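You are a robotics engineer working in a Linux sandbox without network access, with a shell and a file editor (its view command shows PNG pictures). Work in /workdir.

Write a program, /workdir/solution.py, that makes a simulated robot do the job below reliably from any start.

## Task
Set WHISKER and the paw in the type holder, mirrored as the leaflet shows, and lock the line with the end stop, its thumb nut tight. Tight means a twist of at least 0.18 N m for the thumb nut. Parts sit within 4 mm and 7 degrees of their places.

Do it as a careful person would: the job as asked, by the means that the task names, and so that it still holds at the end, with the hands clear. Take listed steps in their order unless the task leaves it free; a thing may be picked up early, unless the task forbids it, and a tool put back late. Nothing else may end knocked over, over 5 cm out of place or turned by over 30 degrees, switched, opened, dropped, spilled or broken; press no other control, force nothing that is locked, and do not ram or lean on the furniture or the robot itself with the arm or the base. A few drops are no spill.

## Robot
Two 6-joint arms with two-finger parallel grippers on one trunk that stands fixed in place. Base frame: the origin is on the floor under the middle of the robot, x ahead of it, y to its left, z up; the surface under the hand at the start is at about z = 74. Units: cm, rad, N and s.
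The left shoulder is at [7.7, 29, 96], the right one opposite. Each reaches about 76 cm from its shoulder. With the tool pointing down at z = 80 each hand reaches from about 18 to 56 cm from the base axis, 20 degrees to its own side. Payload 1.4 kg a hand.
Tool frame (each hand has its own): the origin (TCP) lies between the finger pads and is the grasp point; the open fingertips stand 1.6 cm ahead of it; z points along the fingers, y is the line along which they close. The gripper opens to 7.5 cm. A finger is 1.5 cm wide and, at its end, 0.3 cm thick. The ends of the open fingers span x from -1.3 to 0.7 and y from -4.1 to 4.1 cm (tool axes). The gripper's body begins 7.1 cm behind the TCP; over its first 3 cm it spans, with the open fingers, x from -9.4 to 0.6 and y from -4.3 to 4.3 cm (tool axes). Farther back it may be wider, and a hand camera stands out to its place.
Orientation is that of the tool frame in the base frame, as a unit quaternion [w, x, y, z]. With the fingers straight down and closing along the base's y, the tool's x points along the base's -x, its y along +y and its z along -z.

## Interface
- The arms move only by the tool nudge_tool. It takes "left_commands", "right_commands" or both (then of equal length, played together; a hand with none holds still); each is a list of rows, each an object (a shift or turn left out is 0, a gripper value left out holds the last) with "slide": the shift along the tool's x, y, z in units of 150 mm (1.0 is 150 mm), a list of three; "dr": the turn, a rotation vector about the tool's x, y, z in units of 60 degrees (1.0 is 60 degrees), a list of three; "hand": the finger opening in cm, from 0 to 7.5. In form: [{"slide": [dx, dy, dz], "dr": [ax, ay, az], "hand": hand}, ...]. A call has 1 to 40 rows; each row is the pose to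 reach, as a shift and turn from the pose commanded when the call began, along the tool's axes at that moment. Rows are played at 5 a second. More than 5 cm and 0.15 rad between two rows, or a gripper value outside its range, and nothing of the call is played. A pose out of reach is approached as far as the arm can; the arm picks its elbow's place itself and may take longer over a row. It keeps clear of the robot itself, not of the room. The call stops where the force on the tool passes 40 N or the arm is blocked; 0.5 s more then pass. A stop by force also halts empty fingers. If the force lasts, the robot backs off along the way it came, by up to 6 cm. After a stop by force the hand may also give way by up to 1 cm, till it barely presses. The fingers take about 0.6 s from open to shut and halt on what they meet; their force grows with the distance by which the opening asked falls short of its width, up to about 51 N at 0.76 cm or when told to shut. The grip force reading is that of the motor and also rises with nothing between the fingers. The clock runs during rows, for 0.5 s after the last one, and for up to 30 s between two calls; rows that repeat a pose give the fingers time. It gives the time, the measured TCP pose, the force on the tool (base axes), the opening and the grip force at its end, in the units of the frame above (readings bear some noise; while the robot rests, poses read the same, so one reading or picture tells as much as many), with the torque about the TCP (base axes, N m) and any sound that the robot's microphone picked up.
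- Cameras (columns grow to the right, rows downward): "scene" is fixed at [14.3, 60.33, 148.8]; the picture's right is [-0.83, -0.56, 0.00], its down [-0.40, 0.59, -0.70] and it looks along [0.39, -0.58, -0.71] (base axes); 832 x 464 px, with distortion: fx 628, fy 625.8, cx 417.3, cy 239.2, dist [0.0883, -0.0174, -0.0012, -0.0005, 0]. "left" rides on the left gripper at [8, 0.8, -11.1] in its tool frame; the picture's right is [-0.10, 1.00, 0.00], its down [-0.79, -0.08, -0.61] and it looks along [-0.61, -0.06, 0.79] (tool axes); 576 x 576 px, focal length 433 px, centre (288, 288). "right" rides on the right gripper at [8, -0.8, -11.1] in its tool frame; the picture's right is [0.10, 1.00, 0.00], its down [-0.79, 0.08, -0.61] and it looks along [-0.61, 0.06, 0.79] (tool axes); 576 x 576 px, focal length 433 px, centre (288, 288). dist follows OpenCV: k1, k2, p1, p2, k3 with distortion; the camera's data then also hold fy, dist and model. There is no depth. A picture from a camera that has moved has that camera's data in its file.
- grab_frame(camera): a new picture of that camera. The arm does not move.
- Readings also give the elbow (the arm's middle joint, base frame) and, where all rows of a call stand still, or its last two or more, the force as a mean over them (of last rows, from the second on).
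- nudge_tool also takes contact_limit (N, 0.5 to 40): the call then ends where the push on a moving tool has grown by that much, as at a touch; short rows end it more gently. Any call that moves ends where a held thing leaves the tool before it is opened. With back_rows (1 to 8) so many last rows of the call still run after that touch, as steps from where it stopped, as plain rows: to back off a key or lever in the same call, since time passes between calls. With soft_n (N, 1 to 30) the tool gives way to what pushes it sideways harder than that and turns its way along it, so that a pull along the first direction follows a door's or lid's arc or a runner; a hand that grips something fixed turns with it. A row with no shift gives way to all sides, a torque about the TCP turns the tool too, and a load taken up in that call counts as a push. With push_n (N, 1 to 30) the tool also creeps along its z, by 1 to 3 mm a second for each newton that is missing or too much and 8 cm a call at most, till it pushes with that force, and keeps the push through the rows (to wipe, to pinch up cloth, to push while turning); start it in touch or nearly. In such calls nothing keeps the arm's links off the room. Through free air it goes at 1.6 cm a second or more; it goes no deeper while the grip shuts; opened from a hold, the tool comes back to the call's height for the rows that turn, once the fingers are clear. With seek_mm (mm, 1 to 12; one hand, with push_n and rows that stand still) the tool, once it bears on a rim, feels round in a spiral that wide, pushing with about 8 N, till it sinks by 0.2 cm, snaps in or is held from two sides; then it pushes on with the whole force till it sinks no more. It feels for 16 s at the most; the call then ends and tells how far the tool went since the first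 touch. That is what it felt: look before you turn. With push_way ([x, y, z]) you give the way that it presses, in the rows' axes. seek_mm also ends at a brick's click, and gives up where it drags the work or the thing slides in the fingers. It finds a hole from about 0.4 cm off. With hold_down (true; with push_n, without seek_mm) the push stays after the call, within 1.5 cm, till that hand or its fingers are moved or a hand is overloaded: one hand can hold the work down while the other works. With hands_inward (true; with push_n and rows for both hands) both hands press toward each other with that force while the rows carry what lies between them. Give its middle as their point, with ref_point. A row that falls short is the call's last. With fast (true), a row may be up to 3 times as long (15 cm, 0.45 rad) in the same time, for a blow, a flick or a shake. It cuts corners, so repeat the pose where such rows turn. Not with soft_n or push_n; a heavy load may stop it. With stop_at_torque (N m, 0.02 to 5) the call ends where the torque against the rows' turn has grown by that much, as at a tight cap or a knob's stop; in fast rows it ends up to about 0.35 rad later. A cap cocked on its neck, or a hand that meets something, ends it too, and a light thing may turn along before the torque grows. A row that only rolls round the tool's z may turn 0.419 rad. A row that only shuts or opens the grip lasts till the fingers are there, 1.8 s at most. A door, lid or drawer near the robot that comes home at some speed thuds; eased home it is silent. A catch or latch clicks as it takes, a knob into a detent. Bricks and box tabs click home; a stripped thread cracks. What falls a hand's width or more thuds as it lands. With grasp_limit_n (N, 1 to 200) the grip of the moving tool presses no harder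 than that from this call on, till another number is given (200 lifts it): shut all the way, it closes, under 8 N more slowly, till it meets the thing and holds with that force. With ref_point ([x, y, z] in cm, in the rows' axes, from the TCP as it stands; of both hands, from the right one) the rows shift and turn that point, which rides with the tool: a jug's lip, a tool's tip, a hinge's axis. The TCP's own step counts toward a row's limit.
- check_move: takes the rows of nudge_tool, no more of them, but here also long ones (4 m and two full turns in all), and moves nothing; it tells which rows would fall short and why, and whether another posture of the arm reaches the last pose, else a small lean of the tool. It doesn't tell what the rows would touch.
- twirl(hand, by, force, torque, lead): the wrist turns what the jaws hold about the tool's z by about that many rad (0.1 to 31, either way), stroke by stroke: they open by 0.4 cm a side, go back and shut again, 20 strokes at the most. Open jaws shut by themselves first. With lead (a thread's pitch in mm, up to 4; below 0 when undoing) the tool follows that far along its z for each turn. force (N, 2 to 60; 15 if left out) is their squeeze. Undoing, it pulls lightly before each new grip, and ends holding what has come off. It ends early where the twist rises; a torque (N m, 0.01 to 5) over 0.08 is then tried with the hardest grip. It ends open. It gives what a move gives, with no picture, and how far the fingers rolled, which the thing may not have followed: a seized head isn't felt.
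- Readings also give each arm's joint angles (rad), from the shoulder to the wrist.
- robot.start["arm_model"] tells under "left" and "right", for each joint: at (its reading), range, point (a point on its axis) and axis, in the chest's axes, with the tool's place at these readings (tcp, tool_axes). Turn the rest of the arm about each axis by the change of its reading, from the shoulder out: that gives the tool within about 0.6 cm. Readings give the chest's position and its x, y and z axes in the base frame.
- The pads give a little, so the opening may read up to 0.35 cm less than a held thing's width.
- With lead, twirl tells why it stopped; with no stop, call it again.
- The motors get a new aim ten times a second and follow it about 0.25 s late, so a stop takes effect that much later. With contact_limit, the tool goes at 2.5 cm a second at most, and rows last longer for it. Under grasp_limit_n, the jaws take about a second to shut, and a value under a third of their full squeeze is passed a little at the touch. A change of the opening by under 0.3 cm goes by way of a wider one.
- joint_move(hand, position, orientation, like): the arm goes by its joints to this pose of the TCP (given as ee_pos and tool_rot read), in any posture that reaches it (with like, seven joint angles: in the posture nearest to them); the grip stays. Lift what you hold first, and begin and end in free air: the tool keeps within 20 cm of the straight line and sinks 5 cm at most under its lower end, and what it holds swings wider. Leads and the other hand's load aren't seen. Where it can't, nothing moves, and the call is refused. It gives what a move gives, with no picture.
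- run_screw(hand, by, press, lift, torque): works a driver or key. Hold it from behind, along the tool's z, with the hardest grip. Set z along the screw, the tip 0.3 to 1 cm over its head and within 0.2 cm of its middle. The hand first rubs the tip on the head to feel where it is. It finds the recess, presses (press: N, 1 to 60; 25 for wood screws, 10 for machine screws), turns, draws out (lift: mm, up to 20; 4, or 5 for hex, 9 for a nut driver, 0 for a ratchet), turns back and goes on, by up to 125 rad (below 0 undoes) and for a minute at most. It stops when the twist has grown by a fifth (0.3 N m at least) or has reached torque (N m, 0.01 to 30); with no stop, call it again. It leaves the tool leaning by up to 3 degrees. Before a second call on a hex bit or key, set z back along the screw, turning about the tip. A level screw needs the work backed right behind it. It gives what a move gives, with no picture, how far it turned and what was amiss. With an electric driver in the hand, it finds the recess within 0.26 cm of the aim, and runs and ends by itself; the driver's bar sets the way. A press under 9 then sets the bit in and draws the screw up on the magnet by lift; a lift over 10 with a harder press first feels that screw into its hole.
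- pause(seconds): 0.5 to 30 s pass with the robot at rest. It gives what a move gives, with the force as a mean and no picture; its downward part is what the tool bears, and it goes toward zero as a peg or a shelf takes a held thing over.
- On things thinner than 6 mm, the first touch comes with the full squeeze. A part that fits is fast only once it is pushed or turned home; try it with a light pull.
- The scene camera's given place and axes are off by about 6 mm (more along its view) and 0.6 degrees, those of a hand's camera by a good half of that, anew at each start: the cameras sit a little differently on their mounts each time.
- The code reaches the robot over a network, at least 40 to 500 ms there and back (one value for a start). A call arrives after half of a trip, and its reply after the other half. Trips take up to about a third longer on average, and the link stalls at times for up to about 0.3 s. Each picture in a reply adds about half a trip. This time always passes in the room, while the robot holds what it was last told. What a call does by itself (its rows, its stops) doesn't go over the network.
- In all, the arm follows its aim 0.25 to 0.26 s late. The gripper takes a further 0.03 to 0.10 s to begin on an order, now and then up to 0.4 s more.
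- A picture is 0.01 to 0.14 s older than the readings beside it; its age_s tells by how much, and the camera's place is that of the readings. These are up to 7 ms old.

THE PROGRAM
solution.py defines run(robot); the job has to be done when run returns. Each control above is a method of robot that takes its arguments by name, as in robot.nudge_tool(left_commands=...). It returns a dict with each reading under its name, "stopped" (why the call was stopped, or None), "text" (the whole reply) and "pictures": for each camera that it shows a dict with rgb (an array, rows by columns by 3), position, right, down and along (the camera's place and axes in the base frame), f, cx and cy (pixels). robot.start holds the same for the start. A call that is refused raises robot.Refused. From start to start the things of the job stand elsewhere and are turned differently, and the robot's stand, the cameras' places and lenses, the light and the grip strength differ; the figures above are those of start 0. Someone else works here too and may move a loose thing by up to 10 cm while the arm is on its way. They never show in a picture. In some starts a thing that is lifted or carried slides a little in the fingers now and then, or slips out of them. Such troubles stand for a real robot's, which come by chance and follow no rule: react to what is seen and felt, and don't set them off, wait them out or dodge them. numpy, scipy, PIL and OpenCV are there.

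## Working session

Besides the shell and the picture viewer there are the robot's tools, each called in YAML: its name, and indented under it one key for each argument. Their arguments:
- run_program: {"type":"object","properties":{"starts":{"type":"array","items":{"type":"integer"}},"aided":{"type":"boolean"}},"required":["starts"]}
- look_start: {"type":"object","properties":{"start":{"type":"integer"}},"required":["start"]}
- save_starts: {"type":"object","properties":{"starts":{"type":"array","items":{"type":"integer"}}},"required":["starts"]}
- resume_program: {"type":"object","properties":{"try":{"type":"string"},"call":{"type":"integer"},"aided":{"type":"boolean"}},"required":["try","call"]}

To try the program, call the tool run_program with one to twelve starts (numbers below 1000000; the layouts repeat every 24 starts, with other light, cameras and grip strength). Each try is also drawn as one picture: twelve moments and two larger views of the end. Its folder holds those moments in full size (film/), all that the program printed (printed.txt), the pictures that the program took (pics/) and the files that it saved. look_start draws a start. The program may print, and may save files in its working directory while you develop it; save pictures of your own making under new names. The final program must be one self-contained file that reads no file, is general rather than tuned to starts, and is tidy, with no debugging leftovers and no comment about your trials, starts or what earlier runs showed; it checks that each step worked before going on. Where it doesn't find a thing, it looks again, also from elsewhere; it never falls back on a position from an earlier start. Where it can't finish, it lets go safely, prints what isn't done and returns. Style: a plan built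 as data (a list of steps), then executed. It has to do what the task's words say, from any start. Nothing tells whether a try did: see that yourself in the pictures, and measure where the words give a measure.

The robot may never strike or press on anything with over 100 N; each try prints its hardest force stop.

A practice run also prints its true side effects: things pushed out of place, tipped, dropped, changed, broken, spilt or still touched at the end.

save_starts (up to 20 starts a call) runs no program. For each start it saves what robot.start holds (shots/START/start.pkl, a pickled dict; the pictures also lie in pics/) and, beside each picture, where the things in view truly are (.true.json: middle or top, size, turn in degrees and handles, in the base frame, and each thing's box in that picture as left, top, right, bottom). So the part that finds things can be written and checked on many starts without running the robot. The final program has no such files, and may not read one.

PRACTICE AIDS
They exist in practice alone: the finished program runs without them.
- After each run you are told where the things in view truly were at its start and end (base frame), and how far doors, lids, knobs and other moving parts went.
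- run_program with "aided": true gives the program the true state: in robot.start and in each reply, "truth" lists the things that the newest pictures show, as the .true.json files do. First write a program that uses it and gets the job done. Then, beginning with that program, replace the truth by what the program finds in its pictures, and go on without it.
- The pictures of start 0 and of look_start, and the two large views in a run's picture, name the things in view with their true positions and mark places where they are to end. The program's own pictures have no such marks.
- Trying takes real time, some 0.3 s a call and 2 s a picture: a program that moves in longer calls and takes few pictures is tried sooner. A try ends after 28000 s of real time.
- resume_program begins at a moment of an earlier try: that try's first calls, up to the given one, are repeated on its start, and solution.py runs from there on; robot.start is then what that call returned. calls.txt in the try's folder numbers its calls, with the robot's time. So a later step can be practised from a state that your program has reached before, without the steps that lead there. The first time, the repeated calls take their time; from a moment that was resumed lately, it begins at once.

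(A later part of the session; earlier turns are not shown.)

```bash
cd /workdir && cat src/e_find.py src/f_bench.py
```

```text
# ---------------------------------------------------------------------------------- finding things

BENCH = (18.0, 86.0, -40.0, 60.0)


def grid(area, step):
    return np.arange(area[0], area[1], step), np.arange(area[2], area[3], step)


def around(radius):
    """Level shifts of up to this length along x and y."""
    return box(*[np.arange(-radius, radius + 0.01, 0.12)] * 2, (0,))


def find_mat(views):
    """The red mat's least and greatest x and y."""
    xs, ys = grid(BENCH, 0.25)
    votes = np.zeros((len(ys), len(xs)))
    for view in views:
        rgb, valid = view.plan(shift(z=TABLE), xs, ys)
        r, g, b = np.moveaxis(np.log(rgb + 5), 2, 0)
        red = (r - g > 0.17) & (g - b < 0.75 * (r - g) - 0.02)
        distance = np.hypot(np.hypot(xs[None] - view.pose[0, 3], ys[:, None] - view.pose[1, 3]), 20)
        votes += np.where(red, 1, -1) * valid / distance ** 4
    labels, count = ndimage.label(ndimage.binary_opening(votes > 0, iterations=4))
    if count == 0:
        raise Setback("the mat wasn't found")
    mat = labels == np.bincount(labels[labels > 0]).argmax()
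    along, across = mat.sum(0), mat.sum(1)
    return np.r_[xs[along > 0.3 * along.max()][[0, -1]], ys[across > 0.3 * across.max()][[0, -1]]]


def guess_holder(view, area):
    """The pose, up to a half turn, of the grey patch that is most like the holder."""
    step = 0.4
    xs, ys = grid(np.add(area, [-12, 12, -12, 12]), step)
    rgb, valid = view.plan(shift(z=TABLE + 1.6), xs, ys)
    r, g, b = np.moveaxis(rgb, 2, 0)
    light = r + g + b + 30
    colour = np.maximum(r - b, 1.3 * np.abs(r - g)) / light
    grey = (np.clip(np.minimum((0.1 - colour) / 0.03, (light - 200) / 50), -1, 1) * valid).astype(np.float32)
    x, y = np.meshgrid(*[np.arange(-32, 33) * step] * 2)
    best = (-1, None)
    for yaw in np.arange(0, 180, 3) * DEG:
        out = np.maximum(np.abs(x * np.cos(yaw) + y * np.sin(yaw)) - 9.7,
                         np.abs(y * np.cos(yaw) - x * np.sin(yaw)) - 3.4)
        inside, rim = out < 0, (out > 0.3) & (out < 1.8)
        kernel = (inside / inside.sum() - rim / rim.sum()).astype(np.float32)
        _, score, _, (i, j) = cv2.minMaxLoc(cv2.filter2D(grey, -1, kernel)[30:-30, 30:-30])
        if score > best[0]:
            best = score, flat(xs[i + 30], ys[j + 30], yaw)
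    return best[1]


def fit_holder(view, guess, shape=HOLDER, others=()):
    """Fit the holder, or the shape that it has with the parts in it, from a rough guess. others: shapes
    that hide it, with their poses."""
    pose = view.fit(shape, guess, [0.6, 0.5, 0.6, 0.04, 0.04, 0.03], others, reach=24).pose
    pose = view.scan(shape, [pose], np.outer(np.arange(-2.5, 2.5, 0.03), pose[:3, 0]))
    return view.fit(shape, pose, [0.15, 0.15, 0.3, 0.02, 0.02, 0.01], others, reach=8)


def label_ink(view, pose):
    """How much print shows where the holder's label would be."""
    rgb, valid = view.plan(pose @ shift(z=PLATE), np.arange(-1, 6, 0.05), np.arange(-2.75, -2.3, 0.1))
    tone = np.log(rgb[..., 1] + 20)
    ripple = np.abs(tone - ndimage.gaussian_filter1d(tone, 8, axis=1))
    return float((ripple * ndimage.binary_erosion(valid, np.ones((1, 31)))).mean())


def is_brass(rgb):
    r, g, b = np.moveaxis(np.log(rgb + 5), -1, 0)
    return (g - b > 0.52) & (r - g > -0.05) & (r - g < 0.85)


def is_black(rgb):
    r, g, b = np.moveaxis(np.log(rgb + 5), -1, 0)
    return (g - b < 0.35) & (((np.abs(r - g) < 0.15) & (np.abs(g - b) < 0.14) & (g < np.log(125))) | (g < np.log(36)))


def patches(view, area, colour, height):
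    """The middles of the patches of this colour, for things of that height."""
    xs, ys = grid(area, 0.15)
    rgb, valid = view.plan(shift(z=TABLE + height / 2), xs, ys)
    mask = ndimage.binary_closing(colour(rgb) & valid, iterations=2).astype(np.float32)
    mass = cv2.GaussianBlur(mask, (0, 0), 6)
    peaks = (mass == ndimage.maximum_filter(mass, 13)) & (mass > 0.16) & (mass < 0.97)
    spots = [(xs[i], ys[j]) for j, i in zip(*np.nonzero(peaks))]
    return [spot for spot in spots if np.linalg.norm(view.pose[:3, 3] - [*spot, TABLE]) < 48]


def glyph_template(part, yaw=0.0):
    """The relief and the extent of the face on a grid of 29 x 29 points, 0.1 cm apart."""
    x, y = np.meshgrid(*[np.arange(-14, 15, dtype=np.float32) / 10] * 2)
    u, v = np.float32([x * np.cos(yaw) + y * np.sin(yaw), y * np.cos(yaw) - x * np.sin(yaw)])
    relief = cv2.remap(part.glyph, 200 + 100 * u, 200 + 100 * v, cv2.INTER_LINEAR)
    return relief.ravel(), ((np.abs(u) < part.size[0] / 2) & (np.abs(v) < DEPTH / 2)).ravel()


def correlate(pictures, reliefs, faces):
    """The correlation of each picture with each relief within its face."""
    count = faces.sum(1)
    reliefs = (reliefs - ((reliefs * faces).sum(1) / count)[:, None]) * faces
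    spread = np.maximum(pictures ** 2 @ faces.T - (pictures @ faces.T) ** 2 / count, 0) + 15 ** 2 * count
    return pictures @ reliefs.T / np.sqrt(spread * (reliefs ** 2).sum(1))


def read_glyph(view, spot, types):
    """The three types whose faces are most like what stands near this spot, each with a rough pose."""
    steps = np.arange(-26, 27) / 10
    rgb, _ = view.plan(shift(*spot, TABLE + RELIEF), steps, steps)
    windows = np.lib.stride_tricks.sliding_window_view(rgb[..., 1], (29, 29)).reshape(-1, 29 * 29)
    yaws, found = np.arange(36) * 10 * DEG, []
    for part in types:
        scores = correlate(windows, *map(np.float32, zip(*[glyph_template(part, yaw) for yaw in yaws])))
        j, i, k = np.unravel_index(scores.argmax(), (25, 25, 36))
        found.append((scores.max(), part, flat(spot[0] + (i - 12) / 10, spot[1] + (j - 12) / 10, yaws[k])))
    return [entry[1:] for entry in sorted(found, key=lambda entry: -entry[0])[:3] if entry[0] > 0.5]


def likeness(view, part, pose):
    """How well the top of the part shows there, from 0 to 1."""
    if part.glyph is not None:
        steps = np.arange(-14, 15) / 10
        rgb, valid = view.plan(pose @ shift(z=RELIEF), steps, steps)
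        relief, face = glyph_template(part)
        face = face & valid.ravel()
        if face.sum() < 40:
            return 0.0
        return float(correlate(rgb[..., 1].reshape(1, -1), relief[None], np.float32(face[None]))[0, 0])

    def colours(*circle):
        return view.sample(view.rgb, view.pixels(carry(pose, ring(*circle))))

    if part.alike == 0:
        top, hole = colours(0.8, part.size[2]), colours(0.1, part.size[2])
        dark = np.clip((0.9 - hole[:, 1].mean() / (top[:, 1].mean() + 1)) / 0.35, 0, 1)
        return float((top[:, 1] > 1.25 * top[:, 2] + 10).mean() * dark)
    return float(is_black(colours(0.65, part.size[2], 0.8)).mean() * (1 - is_black(colours(3.0, 0.7)).mean()))


def fit_part(view, part, guess, others=(), rise=0.25, known=False):
    """Fit a part that rests on something from a rough guess. Unless it is known to be that part,
    its support includes its likeness."""
    spin = 1e-4 if part.alike == 0 else 0.06
    fit = view.fit(part.shape, guess, [0.2, 0.2, rise, 0.01, 0.01, spin], others, reach=7)
    if fit.support > 0 and not known:
        fit.support *= max(likeness(view, part, fit.pose), 0) ** 0.5
    return fit


def find_parts(view, area, parts):
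    """Every sight of an upright part in this picture, as (part, fit)."""
    stop, nut = parts["end stop"], parts["thumb nut"]
    types = [part for part in parts.values() if part.glyph is not None]
    guesses = [read_glyph(view, spot, types) + [(nut, view.scan(nut.shape, [flat(*spot, 0)], around(1.2)))]
               for spot in patches(view, area, is_brass, 2.0)]
    for spot in patches(view, area, is_black, 1.4):
        pose = view.scan(stop.shape, [flat(*spot, yaw) for yaw in np.arange(0, 360, 7.5) * DEG], around(1.3))
        guesses.append([(stop, pose), (stop, pose @ turn(z=np.pi))])
    sights = [max(((part, fit_part(view, part, pose)) for part, pose in rivals), key=lambda s: s[1].support)
              for rivals in guesses]
    return [(part, fit) for part, fit in sights if fit.support > 0.58 and fit.shown > 0.8]


# ---------------------------------------------------------------------------------- the bench

LEAFLET_GAP, LEAFLET_LEAN = 5.0, 25 * DEG
HOVER = 6.0


class Bench:
    """What is known of the work place, and the moves and looks that keep it up to date."""

    def __init__(self, robot):
        self.calibration = Calibration()
        self.arms = [Arm(robot, hand, self.calibration) for hand in HANDS]
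        self.parts = make_parts()
        self.fitted = {}
        self.mat = None
        self.active = self.last_view = None

    @property
    def holder(self):
        return self.calibration.holder

    @property
    def area(self):
        return self.mat + [-5, 5.5, -9, 9]

    @property
    def landmark(self):
        """The shape of the holder with the parts that are in it."""
        shape = HOLDER
        for part, place in self.fitted.items():
            shape = shape.joined(part.shape, place)
        return shape

    @property
    def missing(self):
        """The parts that are not in the holder yet."""
        return [part for part in self.parts.values() if part not in self.fitted]

    def loose(self, but=None):
        return [(part.shape, part.pose) for part in self.missing if part.pose is not None and part is not but]

    def before_leaflet(self, points):
        """How far these points stay in front of the leaflet that leans back behind the mat."""
        foot = (58.0 if self.mat is None else self.mat[1]) + LEAFLET_GAP
        return np.min(foot + (points[:, 2] - TABLE) * np.tan(LEAFLET_LEAN) - points[:, 0])

    def room(self, pose, opening, things):
        """The least distance of the hand in this pose from the things, the bench and the leaflet."""
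        fingers = carry(pose, np.vstack(both_fingers(FINGER_POINTS, opening)))
        body = carry(pose, BODY_POINTS)
        least = min(self.before_leaflet(fingers), self.before_leaflet(body) - 1, body[:, 2].min() - TABLE - 0.3)
        for points, margin in ((fingers, 0), (body, 0.8)):
            points = points[points[:, 2] < TABLE + STUD_TOP + 1.5]
            for shape, place in things if len(points) else ():
                if apart(place, pose) < 22:
                    least = min(least, shape.distance(carry(inverse(place), points)) - margin)
        return least

    def travel(self, arm, pose, opening=None):
        """Bring the hand to this pose over all that stands on the bench, with the other one out of the way."""
        if self.active is not arm:
            self.park(self.arms[1 - self.arms.index(arm)])
            self.active = arm
        self.fly(arm, pose, opening)

    def fly(self, arm, pose, opening=None):
        floor = min(pose[2, 3], TABLE + HOVER + 2.8)
        if arm.pose[2, 3] < floor - 1.5 and apart(arm.pose, pose) > 2:
            self.rise(arm, floor - arm.pose[2, 3])
        path = arm.line(arm.reach(pose))
        for i, q in enumerate(path[:-1]):
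            tool = self.calibration.tool(arm.hand, q - arm.droop)
            points = carry(tool, np.vstack([BODY_POINTS, *both_fingers(FINGER_LINE, OPEN)]))
            back, up = max(0, 1.5 - self.before_leaflet(points)), max(0, floor - tool[2, 3])
            safer = arm.solve(shift(-back, 0, up) @ tool, 0.02)
            path[i] = q if safer is None else safer + arm.droop
        if not arm.play(path, opening):
            raise Setback(f"the {arm.hand} arm was stopped on its way")

    def rise(self, arm, height):
        for back in (0, 1, 2, 4):
            pose = shift(-back, 0, height) @ arm.pose
            if arm.solve(pose, 0.02) is not None:
                return arm.move(pose)
        return False

    def park(self, arm):
        pose = shift(22, 40 * arm.side, 98) @ pointing(0.5 * arm.side, 0)
        if apart(arm.pose, pose) > 4:
            self.fly(arm, pose)

    def outlook(self, arm, point, distance, heading=None, tilts=(0, 15, 30, 42)):
        """A pose from which the arm's camera has this point well in view, or None."""
        if heading is None:
            heading = arm.bearing(point)
        for farther, tilt in itertools.product((0, 6, 12, 20), tilts):
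            spot = carry(arm.eye, np.array([0, -0.34, 0.94]) * (distance + farther))
            pose = shift(*point) @ pointing(heading, tilt * DEG) @ shift(*-spot)
            if pose[2, 3] > TABLE + HOVER + 2 and arm.solve(pose, 0.15) is not None and self.room(pose, OPEN, []) > 2:
                return pose
        return None

    def gaze(self, arm, *wishes):
        pose = self.outlook(arm, *wishes)
        if pose is None:
            return None
        self.travel(arm, pose)
        return arm.look()

    def nearest_arm(self, point):
        return min(self.arms, key=lambda arm: np.hypot(*(point - arm.shoulder)[:2]))

    def spot_holder(self, view, others=()):
        """The holder's fit in this picture, wherever it lies, or None. The calibration learns from it."""
        fit = fit_holder(view, self.holder, self.landmark, others)
        if fit.support < 0.64:
            guess = guess_holder(view, self.area)
            if abs(wrap(yaw_of(guess) - yaw_of(self.holder))) > np.pi / 2:
                guess = guess @ turn(z=np.pi)
            rival = fit_holder(view, guess, self.landmark, others)
            if rival.support > fit.support + 0.08 and rival.shown > 0.35:
                fit = rival
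        seen = inverse(view.pose) @ fit.pose
        if fit.support < 0.52 or fit.shown < 0.15 or not self.calibration.see_holder(view, fit):
            return None
        view.arm.aim_view(view)
        fit.pose = view.pose @ seen
        return fit

    def find_holder(self, arm=None):
        """Look for the holder: where it was, then from other sides and about there."""
        middle = carry(self.holder, HOLDER.middle)
        arm = arm or self.nearest_arm(middle)
        for x, y, swing in ((0, 0, 0), (0, 0, 0.7), (0, 0, -0.7), (0, 12, 0), (0, -12, 0), (10, 0, 0), (-10, 0, 0)):
            point = middle + [x, y, 0]
            self.last_view = self.gaze(arm, point, 34 if x or y else 25, arm.bearing(point) + swing)
            fit = self.last_view and self.spot_holder(self.last_view)
            if fit is not None:
                self.take_stock([self.last_view])
                return fit
        raise Setback("the holder wasn't found")

    def measure(self, view, holder, part, height=0.0):
        """The fit of a part in the holder, and its shift and turn from its place or from that high over it."""
        place, others = holder.pose @ shift(z=height) @ part.place, HOLDER
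        for other, pose in self.fitted.items():
            others = others if other is part else others.joined(other.shape, pose)
        spread = [0.15, 0.06, 0.1, 0.02, 0.02, 0.02 if part.alike else 1e-4]
        fits = [view.fit(part.shape, place @ shift(-gap), spread, [(others, holder.pose)], reach=5)
                for gap in (0, 0.3, 0.6, 0.9)]
        for fit in fits if part.glyph is not None else ():
            fit.support *= max(likeness(view, part, fit.pose), 0) ** 0.5
        fit = max(fits, key=lambda fit: fit.support)
        return fit, to_vector(inverse(place) @ fit.pose)

    def get_to_know(self):
        """Look the bench over, find the mat and the holder, and calibrate both arms on the holder."""
        views = []
        for arm, y in zip(self.arms[::-1], (-6, 28)):
            own = [self.gaze(arm, (x, y, TABLE), 36, 0) for x in (32, 48, 63)]
            arm.find_fingers(own)
            views += own
        mat = find_mat(views)
        sights = [(view, fit_holder(view, guess_holder(view, mat))) for view in views]
        view, fit = max(sights, key=lambda sight: sight[1].support * min(sight[1].shown, 0.7))
        if fit.support < 0.52:
            raise Setback("the holder wasn't found")
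        self.mat = mat
        self.calibration.loosen_holder(10, 1, fit.pose)
        sights = [(view, self.spot_holder(view))]
        for arm in self.arms:
            for heading, distance, *tilts in ((-60, 25), (0, 30), (0, 24, (33,)), (60, 25)):
                middle = carry(self.holder, HOLDER.middle)
                view = self.gaze(arm, middle, distance, arm.bearing(middle) + heading * DEG, *tilts)
                if view is not None:
                    sights.append((view, self.spot_holder(view)))
                    views.append(view)
        vote = 0
        for view, fit in sights:
            if fit is not None:
                other = fit_holder(view, fit.pose @ turn(z=np.pi))
                vote += fit.support - other.support + 2 * (label_ink(view, fit.pose) - label_ink(view, other.pose))
        if vote < 0:
            self.calibration.state[-1] += np.pi
        for view in views:
            view.arm.aim_view(view)
        self.mat = find_mat(views)
        self.take_stock(views)
        print('vote',round(vote,2),'mat',self.mat,'missing',[n for n,p in self.parts.items() if p.pose is None]) #D

    def take_stock(self, views):
        """Note each missing part where these pictures show it best."""
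        best = {part: -1 for part in self.missing if part.pose is None}
        for view in views if best else ():
            for part, fit in find_parts(view, self.area, self.parts):
                merit = fit.support - 0.01 * np.linalg.norm(fit.pose[:3, 3] - view.pose[:3, 3])
                if merit > best.get(part, 1):
                    best[part], part.pose = merit, levelled(fit.pose)

    def search(self, part):
        """Look for a missing part: first about where it was lost, then all over, then from other sides."""
        area = self.area
        points = list(box(np.linspace(area[0] + 7, area[1] - 7, 3), np.linspace(area[2] + 9, area[3] - 9, 3), (TABLE,)))
        looks = [(point, 28, swing) for swing in (0, 0.9) for point in points]
        if part.lost is not None:
            looks.sort(key=lambda look: (look[2], np.linalg.norm(look[0] - part.lost)))
            looks = [(part.lost + [x, 0, 0], 33, 0) for x in (-4, 7)] + looks
        for point, distance, swing in looks:
            if part.pose is not None:
                return
            arm = self.nearest_arm(point)
            view = self.gaze(arm, point, distance, arm.bearing(point) + swing * arm.side)
            if view is not None:
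                self.take_stock([view])
        if part.pose is None:
            raise Setback(f"the {part.name} wasn't found")
```

```bash
cd /workdir && cat src/g_plan.py src/h_hold.py
```

```text
# ---------------------------------------------------------------------------------- choosing moves

LEAD = 1.0
EASY_REACH, TRAIL = 48.0, 16.3


@dataclass(eq=False)
class Grasp:
    """A way to hold a part: the tool's pose in the part's frame, the width between the fingers, how far
    they are askew, whether the part can be set in the holder like that, and how awkward it is."""
    arm: Arm
    pose: np.ndarray
    width: float
    skew: float
    final: bool
    cost: float


def finger_span(pose, top):
    """How far along x a pad in this pose reaches at the least and the most below that height."""
    points = carry(pose, FINGER_POINTS[np.abs(FINGER_POINTS[:, 1]) < 1e-6])
    xs = points[points[:, 2] < top, 0]
    return xs.min(), xs.max()


def pinch(tilt, tips):
    """The tool's pose with its fingertips at this height and the ends of its pads about the z axis."""
    pose = pointing(0, tilt)
    pose = shift(z=tips - carry(pose, FINGER_LINE)[:, 2].min()) @ pose
    return shift(-np.mean(finger_span(pose, tips + 0.65))) @ pose


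def grasps(arms, part):
    """The grasps from above. On a type that is to be set, the pads stay behind its leading side. To reach
    far, the hand tilts steeply and comes askew, so that the part turns as the fingers shut."""
    tips = {"end stop": 0.75, "thumb nut": 0.6}.get(part.name, 1.15)
    skews = (0, -15, 15, -30, 30) if part.alike else (0,)
    ways = [(tilt, 0) for tilt in (0, 15, 30, -15)] + list(itertools.product((42, 50), skews))
    for quarter, (tilt, skew) in itertools.product(range(4 if part.alike else 1), ways):
        length, width = part.size[1::-1] if quarter % 2 else part.size[:2]
        final = quarter % 2 == 0 and (tilt <= 30 if part.alike else tilt == 0)
        pose = pinch(tilt * DEG, tips)
        if part.glyph is not None and final:
            low, high = finger_span(pose, RELIEF)
            pose = shift(min(0, length / 2 - 0.12 - high) if quarter == 0 else max(0, 0.12 - length / 2 - low)) @ pose
        if abs(carry(pose, FINGER_LINE[2:4])[:, 0].mean()) < length / 2 - 0.05:
            back = max(length / 2 - 1.3, 0) * (tilt == 50)
            pose = turn(z=quarter * np.pi / 2) @ shift(-back) @ turn(z=skew * DEG) @ pose
            span = width * np.cos(skew * DEG) + length * np.sin(abs(skew) * DEG)
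            cost = (tilt / 20) ** 2 + 0.3 * (tilt < 0) + abs(skew) / 8
            for arm in arms:
                yield Grasp(arm, pose, span, skew * DEG, final, cost)


def aliases(part, pose):
    """The poses that are the same as this one for a part of that symmetry."""
    count = part.alike or 12
    return [pose @ turn(z=2 * np.pi * k / count) for k in range(count)]


def stretch(q):
    """How awkward a posture is: with a straight elbow the arm is hard to steer."""
    tight = np.maximum(0.35 - np.minimum(q - LOWEST, HIGHEST - q), 0).sum()
    return 3 * tight + 0.15 * abs(q[5]) + (max(1.05 - q[2], 0) / 0.2) ** 2


def spot_of(pose):
    """Where a pose is on the bench, as a complex number."""
    return complex(*pose[:2, 3])


class Planner:
    """Finds out how a part gets into the holder: at once, or by way of a spot where it is gripped anew;
    and how the holder gets to where the arms reach it well."""

    def __init__(self, bench):
        self.bench = bench
        self.rng = np.random.default_rng(0)

    def effort(self, grasp, pose, things, spare):
        """How awkward the grasp is on a part in this pose, with the fingers opened by spare; inf if it won't do."""
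        tool = pose @ grasp.pose
        high = grasp.arm.solve(shift(z=TABLE + HOVER - pose[2, 3]) @ tool, 0.09)
        if high is None or grasp.arm.solve(tool, 0.09) is None:
            return np.inf
        room = self.bench.room(tool, grasp.width + spare, things)
        return np.inf if room < 0.15 else grasp.cost + stretch(high) + 3 * max(0.8 - room, 0)

    def takes(self, part, ways, pose):
        """The grasps that work on the part when it stands loose in this pose, as (effort, grasp, alias)."""
        things = [*self.bench.loose(part), (self.bench.landmark, self.bench.holder)]
        options = [(self.effort(grasp, alias, things, 1.2), grasp, alias)
                   for grasp in ways for alias in aliases(part, pose)]
        return sorted((option for option in options if option[0] < np.inf), key=lambda option: option[0])

    def sets(self, part, ways, holder, things):
        """The grasps with which the part can be set in the holder, as (effort, grasp, place)."""
        places = [part.place] if part.alike else aliases(part, part.place)
        options = [(grasp.cost + max(self.effort(grasp, holder @ shift(-back) @ place, things, 1.0)
                                     for back in (-1.0, LEAD)), grasp, place)
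                   for grasp in ways if grasp.final for place in places]
        return sorted((option for option in options if option[0] < np.inf), key=lambda option: option[0])

    def free_spots(self, part, course):
        """Poses in which the part could be put down on the mat, clear of all else, in random order."""
        things = self.bench.loose(part) + [(HOLDER, pose) for pose in course[::-3] + course[:1]]
        for _ in range(1500):
            x, y = self.rng.uniform(self.bench.mat[::2] + 2, self.bench.mat[1::2] - 2)
            if all(shape.distance(carry(inverse(place), [(x, y, TABLE + 0.5)])) > 2.6 + part.size[0] / 2
                   for shape, place in things):
                yield flat(x, y, self.rng.uniform(-np.pi, np.pi))

    def route(self, part, course=None):
        """The part's next move, as (grasp, pose to take it in, where to put it, whether that is its place).
        With the holder's course given, it is a move out of its way."""
        bench, best, route = self.bench, np.inf, None
        ways = list(grasps(bench.arms, part))
        takes = self.takes(part, ways, part.pose)
        sets = self.sets(part, ways, course[-1], []) if course else self.sets(part, ways, bench.holder, bench.loose(part))
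        if not takes or not sets:
            raise Setback(f"no arm can bring the {part.name} to its place")
        for (first, grasp, alias), (last, same, place) in itertools.product(takes, () if course else sets):
            if grasp is same and first + last < best:
                best, route = first + last, (grasp, alias, place, True)
        firsts = {grasp: (effort, alias) for effort, grasp, alias in takes[:8][::-1]}
        lasts = {grasp: effort for effort, grasp, _ in sets[::-1] if effort < sets[0][0] + 2}
        least = takes[0][0] + sets[0][0] + 4
        for count, spot in enumerate(self.free_spots(part, course or [bench.holder])):
            if best < least + 0.5 + 0.04 * count:
                break
            onward = [effort + lasts[grasp] for effort, grasp, _ in self.takes(part, lasts, spot)]
            for effort, grasp, alias in self.takes(part, firsts, spot) if onward else ():
                total = firsts[grasp][0] + effort + min(onward) + 4 + 0.02 * apart(spot, part.pose)
                if total < best:
                    best, route = total, (grasp, firsts[grasp][1], alias, False)
        if route is None:
            raise Setback(f"there is no room to grip the {part.name} anew")
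        print('route',part.name,'%.1f'%best,'n',count,route[0].arm.hand,'tilt %.0f'%(np.arccos(-route[0].pose[2,2])/DEG),'skew %.0f'%(route[0].skew/DEG),'q %.0f'%(np.arctan2(route[0].pose[0,1],route[0].pose[1,1])/DEG),part.pose[:2,3],route[3] or route[2][:2,3]) #D
        return route

    def resting_spot(self, part, grasp):
        """A handy pose in which to put down a part that is held like this."""
        options = [option for spot in itertools.islice(self.free_spots(part, [self.bench.holder]), 80)
                   for option in self.takes(part, [grasp], spot)[:1]]
        if not options:
            raise Setback(f"there is no room to put the {part.name} down")
        return min(options, key=lambda option: option[0] + 0.05 * apart(option[2], grasp.arm.pose))[2]

    def strain(self, stud, axis):
        """By how many cm the empty places lie beyond easy reach, with the holder's stud there and its x that way."""
        worst = 0
        for part in self.bench.missing:
            place, least = stud + (part.place[0, 3] - STUD_X) * axis, np.inf
            for arm, sign in itertools.product(self.bench.arms, (1, -1)):
                span = place - complex(*arm.shoulder[:2])
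                heading = sign * axis if part.alike else span / abs(span)
                wrist = span + WRIST_TO_TCP[0] * heading
                least = np.minimum(least, np.where(np.abs(np.angle(heading / wrist)) < 1.75, np.abs(wrist), np.inf))
            worst = np.maximum(worst, least - EASY_REACH)
        return worst

    def course(self):
        """If the holder lies too far: the arm that is to tow it by its stud, its poses on the way and the
        parts that stand there. It trails behind like a cart."""
        bench, rng = self.bench, np.random.default_rng(0)
        start, axes = spot_of(bench.holder @ shift(STUD_X)), [np.full(6000, np.exp(1j * yaw_of(bench.holder)))]
        strain = self.strain(start, axes[0][0])
        if strain < 2.5:
            return None
        end, bend = rng.normal(size=(2, 6000, 2)) @ [1, 1j] * rng.uniform(3, 16, 6000)
        t = np.linspace(0, 1, 25)[:, None]
        studs = start + t * end + t * (1 - t) * bend
        for step in np.diff(studs, axis=0):
            axes.append(axes[-1] * np.exp(-1j * (step / axes[-1]).imag / TRAIL))
        axes = np.array(axes)
        middles = studs - STUD_X * axes
        blocked = {}
        for part in bench.missing:
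            if part.pose is not None:
                local = (spot_of(part.pose) - middles) / axes
                gap = np.maximum(np.abs(local.real) - 9.7, np.abs(local.imag) - 3.4)
                blocked[part] = gap.min(0) < np.minimum(2.0 + part.size[0] / 2, gap[0] - 0.3)
        corners = middles + axes * np.array([9.7 + 3.4j, 9.7 - 3.4j, -9.7 + 3.4j, -9.7 - 3.4j])[:, None, None]
        x0, x1, y0, y1 = bench.mat
        off_mat = np.max([x0 - corners.real, corners.real - x1, y0 - corners.imag, corners.imag - y1], axis=(0, 1))
        spans = np.array([np.abs(studs - complex(*arm.shoulder[:2])).max(0) for arm in bench.arms])
        left = self.strain(studs[-1], axes[-1])
        cost = (0.12 * np.abs(np.diff(studs, axis=0)).sum(0) + 2.2 * sum(blocked.values()) + 3 * left
                + 10 * np.maximum(off_mat.max(0) - np.maximum(off_mat[0], 1), 0) + 2 * np.maximum(spans.min(0) - 61, 0))
        k = cost.argmin()
        if left[k] > strain - 1.5:
            return None
        poses = [flat(middle.real, middle.imag, np.angle(axis)) for middle, axis in zip(middles[:, k], axes[:, k])]
        print('course strain %.1f -> %.1f cost %.1f'%(strain,left[k],cost[k]),np.round(studs[[0,12,-1],k],1),'yaw %.0f %.0f'%(yaw_of(poses[0])/DEG,yaw_of(poses[-1])/DEG),'span %.0f'%spans[:,k].min(),[p.name for p in blocked if blocked[p][k]]) #D
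        return bench.arms[spans[:, k].argmin()], poses, [part for part in blocked if blocked[part][k]]


# ---------------------------------------------------------------------------------- handling a part

class Hold:
    """A part in a hand, from when it is picked up until it is let go."""

    def __init__(self, bench, part, grasp):
        self.bench, self.part, self.grasp, self.arm = bench, part, grasp, grasp.arm
        self.held = self.holder = self.place = None

    @property
    def gripping(self):
        return self.held is not None and self.arm.opening > 0.7

    @property
    def pose(self):
        return self.arm.pose @ self.held.pose

    def find(self, radius):
        """Take a picture and find the loose part near where it is thought to be."""
        part, view = self.part, self.arm.look()
        known = radius < 1
        yaws = [0] if part.alike == 0 or known else np.arange(-15, 16, 5) * DEG
        guess = view.scan(part.shape, [part.pose @ turn(z=yaw) for yaw in yaws], around(radius))
        flips = [0, np.pi] if part.alike == 1 and not known else [0]
        fit = max((fit_part(view, part, guess @ turn(z=yaw), (), 0.15 + 0.15 * radius, known) for yaw in flips),
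                  key=lambda fit: fit.support)
        d=to_vector(inverse(part.pose)@fit.pose); print('  near',part.name,'%.2f %.2f'%(fit.support,fit.shown),d[:3],'%.1f'%(d[5]/DEG),'z %.2f'%fit.pose[2,3]) #D
        if fit.support < 0.6 or fit.shown < 0.4:
            part.lose(part.pose)
            self.bench.take_stock([view])
            raise Setback(f"the {part.name} isn't where it was")
        turned = abs(wrap(yaw_of(fit.pose) - yaw_of(part.pose)))
        part.pose = levelled(fit.pose, fit.pose[2, 3])
        if turned > 0.5:
            raise Setback(f"the {part.name} faces another way")

    def take(self):
        """Come down on the part and grip it."""
        arm, part, grasp = self.arm, self.part, self.grasp
        arm.ease(shift(z=1.9) @ part.pose @ grasp.pose, grasp.width + 2.4, pace=1.0)
        self.find(0.5)
        for _ in range(3):
            arm.ease(part.pose @ grasp.pose, grasp.width + 1.2)
            print('  down',(arm.pose - part.pose @ grasp.pose)[:3, 3],'q2 %.2f'%arm.joints[2]) #D
            if np.abs(arm.pose - part.pose @ grasp.pose)[:3, 3].max() < (0.16 if grasp.final else 0.25):
                break
        arm.grip(0, 20)
        if not (min(part.size[:2]) if grasp.skew else grasp.width) - 0.45 < arm.opening < grasp.width + 0.25:
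            raise Setback(f"the fingers missed the {part.name}")
        held = inverse(grasp.pose)
        if grasp.skew:
            view = arm.look()
            fits = [view.fit(part.shape, arm.pose @ held @ turn(z=share * grasp.skew), [0.3, 0.3, 0.2, 0.02, 0.02, 0.1],
                             reach=18) for share in np.linspace(0, 1, 4)]
            print('  skew',arm.opening,[round(f.support,2) for f in fits]) #D
            held = inverse(arm.pose) @ max(fits, key=lambda fit: fit.support).pose
        self.held, self.holder = Fit(held, cov=np.diag(self.play()) ** 2), None

    def pick(self):
        arm = self.arm
        self.bench.travel(arm, shift(z=HOVER) @ levelled(self.part.pose) @ self.grasp.pose, OPEN)
        self.find(2.0)
        self.take()
        arm.ease(shift(z=1.5) @ arm.pose, pace=0.6)
        self.bench.rise(arm, HOVER - 1.5)
        self.see_part(arm.look())
        print('  ',self.dbg) #D

    def play(self):
        """How far the part may lie off in the fingers: it can slide on the pads and turn about their normal."""
        across = np.abs(self.grasp.pose[:3, 1])
        return np.r_[0.25 - 0.2 * across, 0.008 + 0.04 * across] * [1, 1, 1, 1, 1, 1 if self.part.alike else 0.01]

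    def see_part(self, view, others=()):
        """Check how the part lies between the fingers."""
        shape, tool = self.part.shape, view.pose @ inverse(self.arm.eye)
        fit = view.fit(shape, tool @ self.held.pose, self.play(), others, reach=14)
        if fit.support < 0.7:
            wide = view.fit(shape, tool @ self.held.pose, self.play() * [2, 2, 2, 4, 4, 4], others, reach=28)
            wide = view.fit(shape, wide.pose, self.play(), others)
            fit = wide if wide.support > fit.support + 0.08 else fit
        d=to_vector(inverse(tool@self.held.pose)@fit.pose); self.dbg='hold %.2f %.2f %s %.1f'%(fit.support,fit.shown,d[:3],np.linalg.norm(d[3:])/DEG) #D
        if fit.support < 0.5 or not self.gripping:
            print(self.dbg,self.arm.opening) #D
            raise Setback(f"the {self.part.name} isn't in the hand as it should be")
        fit.pose = inverse(tool) @ fit.pose
        self.held = self.held.follow(fit, shape, self.play() / 10)

    def see_holder(self, drift=0.03):
        """Take a picture of the part over the holder. Gives its shift and turn from its place."""
        bench, view = self.bench, self.arm.look()
        if self.holder is None:
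            self.see_part(view)
            fit = bench.spot_holder(view, [(self.part.shape, self.pose)])
            d=np.zeros(6) #D
        else:
            shape = bench.landmark
            self.see_part(view, [(shape, self.holder.pose)])
            fit = view.fit(shape, self.holder.pose, [0.1 + drift, 0.1 + drift, 0.1, 0.01, 0.01, 0.01 + drift / 10],
                           [(self.part.shape, self.pose)], reach=14)
            d=to_vector(inverse(self.holder.pose)@fit.pose) #D
        if fit is None or fit.support < 0.45:
            raise Setback("the holder isn't where it was")
        drifts = [drift, drift, 0.03, 0.004, 0.004, drift / 7]
        self.holder = fit if self.holder is None else self.holder.follow(fit, HOLDER, drifts)
        off = to_vector(inverse(self.holder.pose @ self.place) @ self.pose)
        off = np.r_[self.place[:3, :3] @ off[:3], self.place[:3, :3] @ off[3:]]
        print('  ',self.dbg,'| holder %.2f'%fit.support,d[:3],'sd %.2f'%np.sqrt(self.holder.cov[0,0]),'| at',off[:3],(off[3:]/DEG).round(1),TRUE(self.part,off)) #D
        return off

    def over(self, x, y, z):
        """The tool's pose that has the part so far from its place, along the holder's axes."""
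        holder = self.bench.holder if self.holder is None else self.holder.pose
        return holder @ shift(x, y, z) @ self.place @ inverse(self.held.pose)

    def approach(self, place):
        """Bring the part over its place, following the holder if it was moved."""
        self.place = place
        for _ in range(3):
            self.holder = None
            self.bench.travel(self.arm, self.over(0, 0, HOVER - place[2, 3]))
            if np.hypot(*self.see_holder()[:2]) < 2.5:
                return
        raise Setback(f"the {self.part.name} doesn't get over its place")

    def line_up(self, goal, slack):
        for _ in range(4):
            self.arm.ease(self.over(*goal), pace=0.8)
            off = self.see_holder()
            if np.all(np.abs(off[:3] - goal) < slack) and np.abs(off[3:]).max() < 1.5 * DEG:
                return

    def enter(self, x, rim, slack):
        """Line the part up over this rim and bring it past it. While it rests on the rim, steer it over."""
        height = rim - self.place[2, 3]
        for _ in range(3):
            self.line_up([x, 0, height + 0.7], slack)
            aim = np.array([x, 0.0])
            for _ in range(5):
                self.arm.ease(self.over(*aim, height - 0.62), pace=0.25, free=False)
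                off = self.see_holder(0.08)
                miss = off[:2] - [x, 0]
                if off[2] < height - 0.3 and np.all(np.abs(miss) < np.add(slack[:2], 0.25)):
                    return
                if off[2] < height - 0.3 or np.abs(aim - [x, 0]).max() > 0.8:
                    break
                aim -= np.clip(1.3 * miss, -0.3, 0.3)
            self.arm.ease(shift(z=height + 0.8 - off[2]) @ self.arm.pose, free=False)
        raise Setback(f"the {self.part.name} doesn't go in")

    def seat(self, x=0.0, height=0.0):
        """Lower the part till it rests at this height or the fingertips do, and shift it to x."""
        tips = carry(inverse(self.held.pose), FINGER_LINE)[:, 2].min()
        height = max(height, RAIL_TOP - self.place[2, 3] - tips)
        for depth in (0, 0.6, 1.2):
            self.arm.ease(self.over(x, 0, height - depth), pace=0.25, free=False)
            if self.see_holder(0.15)[2] < height + 0.3:
                return
        raise Setback(f"the {self.part.name} sticks on its way down")

    def let_go(self):
        arm = self.arm
        arm.ease(arm.pose, free=False)
        self.part.pose = levelled(self.pose, self.pose[2, 3])
        arm.grip(arm.opening + 1.0)
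        self.held = None
        arm.ease(shift(z=1.8) @ arm.pose, pace=0.6)
        arm.move(shift(z=3.5) @ arm.pose, OPEN)

    def put(self, spot, look=True):
        """Put the part down on the mat."""
        arm = self.arm
        self.bench.travel(arm, shift(z=HOVER) @ spot @ inverse(self.held.pose))
        if look:
            self.see_part(arm.look())
        goal = spot @ inverse(self.held.pose)
        arm.ease(shift(z=1.3) @ goal, pace=1.0)
        for depth in (0.6, 1.2, 1.8):
            arm.ease(shift(z=-depth) @ goal, pace=0.3, free=False)
            print('  put',depth,(arm.pose-goal)[:3,3]) #D
            if arm.pose[2, 3] > goal[2, 3] - depth + 0.3:
                break
        self.let_go()
        self.find(1.0)

    def check_set(self, height=0.0):
        """Check that the part that was let go stands in the holder. Gives the gap before it."""
        bench, part = self.bench, self.part
        bench.calibration.loosen_holder(0.3, 0.03)
        view = self.arm.look()
        holder = bench.spot_holder(view, [(part.shape, part.pose)])
        if holder is None:
            holder = bench.find_holder()
            view = bench.last_view
        fit, off = bench.measure(view, holder, part, height)
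        print('  SET',part.name,'%.2f %.2f'%(fit.support,holder.support),off[:3],off[3:]/DEG,TRUE(part,off+[0,0,height,0,0,0])) #D
        if fit.support < 0.42 or np.abs(off[1:3]).max() > 0.35 or np.abs(off[3:]).max() > 6 * DEG:
            part.lose(part.pose)
            raise Setback(f"the {part.name} doesn't stand in its place")
        part.pose = levelled(fit.pose, fit.pose[2, 3]) @ inverse(part.place) @ self.place
        return -off[0]
```

```bash
cd /workdir && cat src/i_tow.py src/j_nut.py src/k_job.py src/z_dev.py; cat tools/build.py; ls tools
```

```text
# ---------------------------------------------------------------------------------- towing the holder

def tow(bench, arm, course):
    """Pinch the holder's stud and draw it through these poses."""
    studs = np.array([carry(pose, [STUD_X, 0, 0]) for pose in course])
    way = np.r_[0, np.cumsum(np.linalg.norm(np.diff(studs, axis=0), axis=1))]
    studs = np.array([np.interp(np.linspace(0, way[-1], int(way[-1] / 0.7) + 2), way, c) for c in studs.T]).T

    def tool(stud, tilt):
        return flat(*stud[:2], arm.bearing(stud), stud[2]) @ pinch(tilt * DEG, 2.8)

    def effort(tilt):
        postures = [arm.solve(tool(stud, tilt)) for stud in [studs[0] + [0, 0, 4], *studs[::3], studs[-1] + [0, 0, 6]]]
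        return np.inf if any(q is None for q in postures) else (tilt / 25) ** 2 + max(map(stretch, postures))

    tilt = min((0, 15, 25, 35, 42), key=effort)
    bench.travel(arm, shift(z=4) @ tool(studs[0], tilt), OPEN)
    for height in (1.6, 0):
        holder = bench.spot_holder(arm.look())
        if holder is None or apart(holder.pose, course[0]) > 1.5:
            raise Setback("the holder isn't where it was")
        studs += carry(holder.pose, [STUD_X, 0, 0]) - studs[0]
        arm.ease(shift(z=height) @ tool(studs[0], tilt), 3.0, pace=0.8)
    arm.grip(0, 12)
    print('  tow tilt',tilt,'opening',arm.opening,(arm.pose-tool(studs[0],tilt))[:3,3]) #D
    if abs(arm.opening - 0.55) > 0.3:
        raise Setback("the fingers missed the holder's stud")
    bench.calibration.loosen_holder(5, 0.5, course[-1])
    arm.glide([arm.reach(tool(stud, tilt)) for stud in studs[1:]])
    print('  towed',arm.opening,(arm.pose-tool(studs[-1],tilt))[:3,3]) #D
    arm.ease(arm.pose, free=False)
    arm.grip(3.0)
    bench.rise(arm, 5)
    arm.grip(OPEN)
    bench.find_holder()
    print('  holder off plan',to_vector(inverse(course[-1])@bench.holder)[[0,1,5]]) #D


# ---------------------------------------------------------------------------------- turning the nut

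THREAD, PITCH = 0.6, 0.1
ROLL = 1.85
TWIST_AIM, TWIST_LEAST = 0.34, 0.27


class NutTurner:
    """Runs the nut down its stud with a light grip, in which it slips when it is home, and tightens it
    with the hardest one, pressing the holder down so that it doesn't turn along."""

    def __init__(self, bench, part):
        self.bench, self.part = bench, part
        self.turned = 0.0
        self.arm = self.nut = self.home = self.rolls = None

    def tool(self, roll, up=0.0):
        x, y, z = self.nut
        return flat(x, y, self.arm.bearing(self.nut) + roll, z + up) @ shift(z=0.75 + TIP) @ pointing(0, 0)

    def path(self, rolls, up=0.0):
        return [self.arm.reach(self.tool(roll, up)) for roll in rolls]

    def begin(self):
        """Bring the nearer hand over the nut and find the longest stroke that it can make there."""
        bench = self.bench
        holder = bench.find_holder()
        self.home = self.nut = (holder.pose @ bench.fitted[self.part])[:3, 3]
        self.arm = bench.nearest_arm(self.nut)
        rolls = np.linspace(ROLL, -ROLL, 26)
        labels, count = ndimage.label([self.arm.solve(self.tool(roll, 3), 0.12) is not None for roll in rolls])
        if count == 0:
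            raise Setback("no arm can turn the thumb nut")
        self.rolls = rolls[labels == np.bincount(labels[labels > 0]).argmax()]
        bench.travel(self.arm, self.tool(self.rolls[0], 3.5), OPEN)
        self.see(1.5)
        self.home = self.nut
        self.arm.ease(self.tool(self.rolls[0], 2), 4.6, pace=0.8)

    def see(self, radius):
        view = self.arm.look()
        fit = fit_part(view, self.part, view.scan(self.part.shape, [shift(*self.nut)], around(radius)), known=True)
        print('  nut %.2f'%fit.support,fit.pose[:3,3]-self.nut,fit.pose[:3,3]-self.home,TRUTH('thumb nut','type holder')) #D
        if fit.support < 0.55:
            raise Setback("the thumb nut isn't where it was")
        self.nut = fit.pose[:3, 3]

    def grip(self, force):
        self.arm.grip(0, force)
        if abs(self.arm.opening - self.part.size[0]) > 0.3:
            raise Setback("the fingers missed the thumb nut")

    def spin(self):
        """One light stroke. It draws the holder back to where it was, as it creeps under the strokes."""
        self.grip(12)
        self.nut = self.nut + np.clip(self.home - self.nut, -0.4, 0.4) * [1, 1, 0]
        self.arm.glide(self.path(self.rolls))
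        self.nut = np.r_[self.arm.pose[:2, 3], self.nut[2]]
        self.turned += self.rolls[0] - self.rolls[-1]
        height = max(THREAD - PITCH * self.turned / (2 * np.pi), 0)
        self.bench.fitted[self.part] = shift(z=height) @ self.part.place
        self.arm.grip(4.6)
        self.arm.glide(self.path(self.rolls[-1:], 1) + self.path(np.linspace(*self.rolls[[-1, 0]], 15), 2), vigour=1.6)

    def tighten(self):
        """Turn on with the hardest grip while the nut resists. Gives the greatest twist."""
        arm, twists = self.arm, []
        self.grip(200)
        arm.glide([arm.pressing(arm.reach(self.tool(self.rolls[0])), force) for force in (4, 8, 12)])
        for q in self.path(self.rolls[1:9]):
            arm.glide([arm.pressing(q, 12)])
            twists.append(STIFFNESS[5] * abs(arm.aim[5] - arm.joints[5]))
            print('    twist %.2f'%twists[-1],arm.reading[arm.hand+'_wrist_torque'],arm.reading[arm.hand+'_wrist_force'],arm.opening) #D
            if twists[-1] > TWIST_AIM or len(twists) > 1 and twists[-1] < 0.15:
                break
        arm.relax()
        return max(twists)

    def screw_home(self):
        self.begin()
        while self.turned < 2 * np.pi * (THREAD / PITCH + 4):
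            self.see(0.6)
            self.arm.ease(self.tool(self.rolls[0]))
            if self.turned > 2 * np.pi * (THREAD / PITCH - 0.5) and self.tighten() > TWIST_LEAST:
                self.bench.fitted[self.part] = self.part.place
                self.arm.grip(4.6)
                self.bench.rise(self.arm, 5)
                return
            self.spin()
        self.turned -= 4 * np.pi
        raise Setback("the thumb nut doesn't get tight")


# ---------------------------------------------------------------------------------- the job

TRIES = 6


class Job:
    """The steps of the job, and how to get back to a safe state when one goes wrong."""

    def __init__(self, robot):
        self.bench = Bench(robot)
        self.planner = Planner(self.bench)
        self.turner = NutTurner(self.bench, self.bench.parts["thumb nut"])
        self.hold = None
        self.done = set() #D

    def survey(self):
        if self.bench.mat is None:
            self.bench.get_to_know()
        for part in self.bench.missing:
            self.bench.search(part)

    def move(self, part, course=None):
        """Pick the part up and bring it over its place (True), or else put it down where it is handier."""
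        self.bench.search(part)
        grasp, part.pose, goal, final = self.planner.route(part, course)
        self.hold = Hold(self.bench, part, grasp)
        self.hold.pick()
        if final:
            self.hold.approach(goal)
        else:
            self.hold.put(goal)
        return final

    def fetch(self, name):
        """Bring the holder within easy reach, and the part over its place in it."""
        bench, part = self.bench, self.bench.parts[name]
        for _ in range(12):
            SNAP(self,'fetch '+name) #D
            for other in bench.missing:
                bench.search(other)
            plan = self.planner.course()
            if plan is None:
                if self.move(part):
                    return self.hold
            elif plan[2]:
                self.move(plan[2][0], plan[1])
            else:
                tow(bench, *plan[:2])
        raise Setback(f"the {name} couldn't be brought to its place")

    def set_type(self, name):
        fitted = self.bench.fitted
        hold = self.fetch(name)
        start = min([0] + [(place - part.place)[0, 3] for part, place in fitted.items()]) - LEAD
        hold.line_up([start, 0, 3.0], 0.35)
        hold.enter(start, RAIL_TOP, [0.25, 0.12, 0.3])
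        for push in (0.5, 1.1, 1.7):
            if hold.held is None:
                hold.take()
                hold.see_holder()
            hold.seat(push + 0.1 * len(fitted))
            hold.let_go()
            gap = max(hold.check_set(), 0)
            if gap < (0.16 if name == "paw" else 0.25):
                break
        fitted[hold.part] = shift(-gap) @ hold.part.place
        for part, place in fitted.items():
            place[0, 3] = max(place[0, 3], part.place[0, 3] - gap)

    def set_on_stud(self, name, height):
        hold = self.fetch(name)
        hold.line_up([0, 0, STUD_TOP + 1.7 - hold.place[2, 3]], 0.35)
        hold.enter(0, STUD_TOP, [0.2, 0.2, 0.3])
        hold.seat(0, height)
        hold.let_go()
        self.bench.fitted[hold.part] = shift(-np.clip(hold.check_set(height), -0.12, 0.12), 0, height) @ hold.part.place

    def tighten(self):
        self.turner.screw_home()

    def inspect(self):
        bench = self.bench
        bench.active.grip(OPEN)
        holder = bench.find_holder()
        for part in bench.parts.values():
            fit, off = bench.measure(bench.last_view, holder, part)
            print('  END',part.name,'%.2f'%fit.support,off[:3],off[3:]/DEG) #D
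            if fit.support < 0.35 or np.abs(off[:3]).max() > 0.4 or np.abs(off[3:]).max() > 7 * DEG:
                raise Setback(f"the {part.name} doesn't show in its place")

    def empty_hand(self):
        """Raise the working hand clear, and put down what it holds."""
        bench, hold, arm = self.bench, self.hold, self.bench.active
        if arm is None:
            return
        if hold is not None and hold.held is not None and not hold.gripping:
            hold.part.lose(hold.pose)
            hold.held = None
        holding = hold is not None and hold.gripping
        arm.relax()
        if not holding:
            arm.grip(min(arm.opening + 1.2, OPEN))
        bench.rise(arm, max(TABLE + HOVER + 3 - arm.pose[2, 3], 0))
        if not holding:
            arm.grip(OPEN)
        if bench.mat is not None:
            bench.find_holder(arm if holding else None)
        if holding:
            hold.put(self.planner.resting_spot(hold.part, hold.grasp), look=False)

    def attempt(self, step):
        """Do a step of the plan, starting afresh after each setback. False if it can't be done."""
        what, action, *details = step
        if what in self.done: return True #D
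        failed = False
        for _ in range(TRIES):
            SNAP(self,what) #D
            try:
                if failed:
                    self.empty_hand()
                action(self, *details)
                self.done.add(what) #D
                return True
            except Exception as trouble:
                print(f"{what}: {trouble}")
                print('SETBACK' if isinstance(trouble,Setback) else _tb.format_exc()[-900:]) #D
                failed = True
        return False

    def leave(self, failed):
        """Take the hands away, empty."""
        for action in [self.empty_hand] * 2 * failed + [lambda arm=arm: self.bench.park(arm) for arm in self.bench.arms]:
            try:
                action()
            except Exception as trouble:
                print(f"leaving the bench: {trouble}")


PLAN = [("look the bench over", Job.survey),
        *[(f"set the {name} type", Job.set_type, name) for name in FACES],
        ("set the end stop over the stud", Job.set_on_stud, "end stop", 0.0),
        ("put the thumb nut on the stud", Job.set_on_stud, "thumb nut", THREAD),
        ("tighten the thumb nut", Job.tighten),
        ("check the line", Job.inspect)]


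def run(robot):
    job = Job(robot)
    undone = list(itertools.dropwhile(job.attempt, PLAN))
    job.leave(bool(undone))
    for what, *_ in undone:
        print("not done:", what)
    if not undone:
        print("done: the line is set and locked")


import pickle as _pickle, traceback as _tb
class _Rec:
    def __init__(s, robot):
        s._r = robot; s.start = robot.start; s.Refused = robot.Refused; s.log = [('start', {}, s._slim(robot.start))]
    @staticmethod
    def _slim(r):
        r = dict(r)
        if 'pictures' in r: r['pictures'] = {c: {k: v for k, v in p.items() if k != 'rgb'} for c, p in r['pictures'].items()}
        return r
    def __getattr__(s, name):
        def f(**kw):
            try: r = getattr(s._r, name)(**kw)
            except s.Refused as e:
                s.log.append((name, kw, {'refused': str(e)})); raise
            s.log.append((name, kw, s._slim(r)))
            if r.get('stopped') or 'out of reach' in r.get('text', ''):
                print('   !!', len(s.log) - 1, r.get('stopped'), [x for x in r['text'].split('\n') if not x.startswith(('left_', 'right_', 'chest', 't:'))])
            return r
        return f
def TRUE(part, off):
    try: log = _rec.log
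    except NameError: return ''
    T = {}
    for _, _, r in log[-3:]:
        for t in r.get('truth') or []: T[t['name']] = t
    n = part.name if part.glyph is None else f'brass {part.name.lower()} type'
    if n not in T or 'type holder' not in T: return ''
    h, t = T['type holder'], T[n]
    p = carry(inverse(flat(*h['centre'][:2], h['yaw'] * DEG) @ part.place), t['centre']) - [0, 0, (RELIEF if part.glyph is not None else part.size[2]) / 2]
    return f'| err {off[:3] - p}'
class _P(_pickle.Pickler):
    def persistent_id(s, o):
        if o is _rec: return 'robot'
        if o is HOLDER: return 'HOLDER'
        if isinstance(o, type) and globals().get(o.__name__) is o: return o.__name__
        if isinstance(o, dict) and 'rgb' in o: return 'none'
class _U(_pickle.Unpickler):
    def persistent_load(s, k): return _rec if k == 'robot' else None if k == 'none' else globals()[k]
_snaps = {}
def SNAP(job, label=''):
    import io
    try: n = len(_rec.log) - 1 + (RESUME[1] if RESUME else 0)
    except NameError: return
    b = io.BytesIO(); _P(b).dump(job); _snaps[n] = b.getvalue(); print('@%d' % n, label, 't=%.0f' % max(l[2].get('t', 0) for l in _rec.log[-5:]))
def LOAD():
    import io
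    return _U(io.BytesIO(_pickle.load(open('/workdir/runs/%s/snaps.pkl' % RESUME[0], 'rb'))[RESUME[1]])).load()
def TRUTH(*names):
    T = {}
    for _, _, r in _rec.log[-3:]:
        for t in r.get('truth') or []: T[t['name']] = t
    return {n: (T[n]['centre'], T[n].get('yaw')) for n in names if n in T}
RESUME = globals().get('RESUME')
if RESUME: Job.__init__ = lambda self, robot: self.__dict__.update(LOAD().__dict__)
_run = run
def run(robot):
    global _rec
    _rec = _Rec(robot)
    np.set_printoptions(precision=2, suppress=True, linewidth=200)
    try: _run(_rec)
    except Exception: print(_tb.format_exc()[-1500:])
    finally: _pickle.dump(_rec.log, open('log.pkl', 'wb')); _pickle.dump(_snaps, open('snaps.pkl', 'wb'))
import sys,glob
# usage: build.py final | build.py dev [extra files]
mode=sys.argv[1]; files=sorted(f for f in glob.glob('/workdir/src/[a-y]_*.py'))
if mode!='final': files+=sys.argv[2:]+['/workdir/src/z_dev.py']
s=''.join(l for f in files for l in open(f) if mode!='final' or not l.rstrip().endswith('#D')); compile(s,'solution','exec'); open('/workdir/solution.py','w').write(s); print(len(s.split('\n')),'lines')
build.py
cached.py
calib0.py
dev.py
dims.py
ed.py
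ffit.py
gfit.py
hfit.py
hfit2.py
kin.py
kin2.py
mats.pkl
mkcache.py
mont.py
pfit.py
replay.py
rerun.py
show.py
summ.py
sv.py
t_cal.py
t_ease.py
t_end.py
t_hold.py
t_parts.py
t_plan.py
t_rel.py
t_spot.py
```

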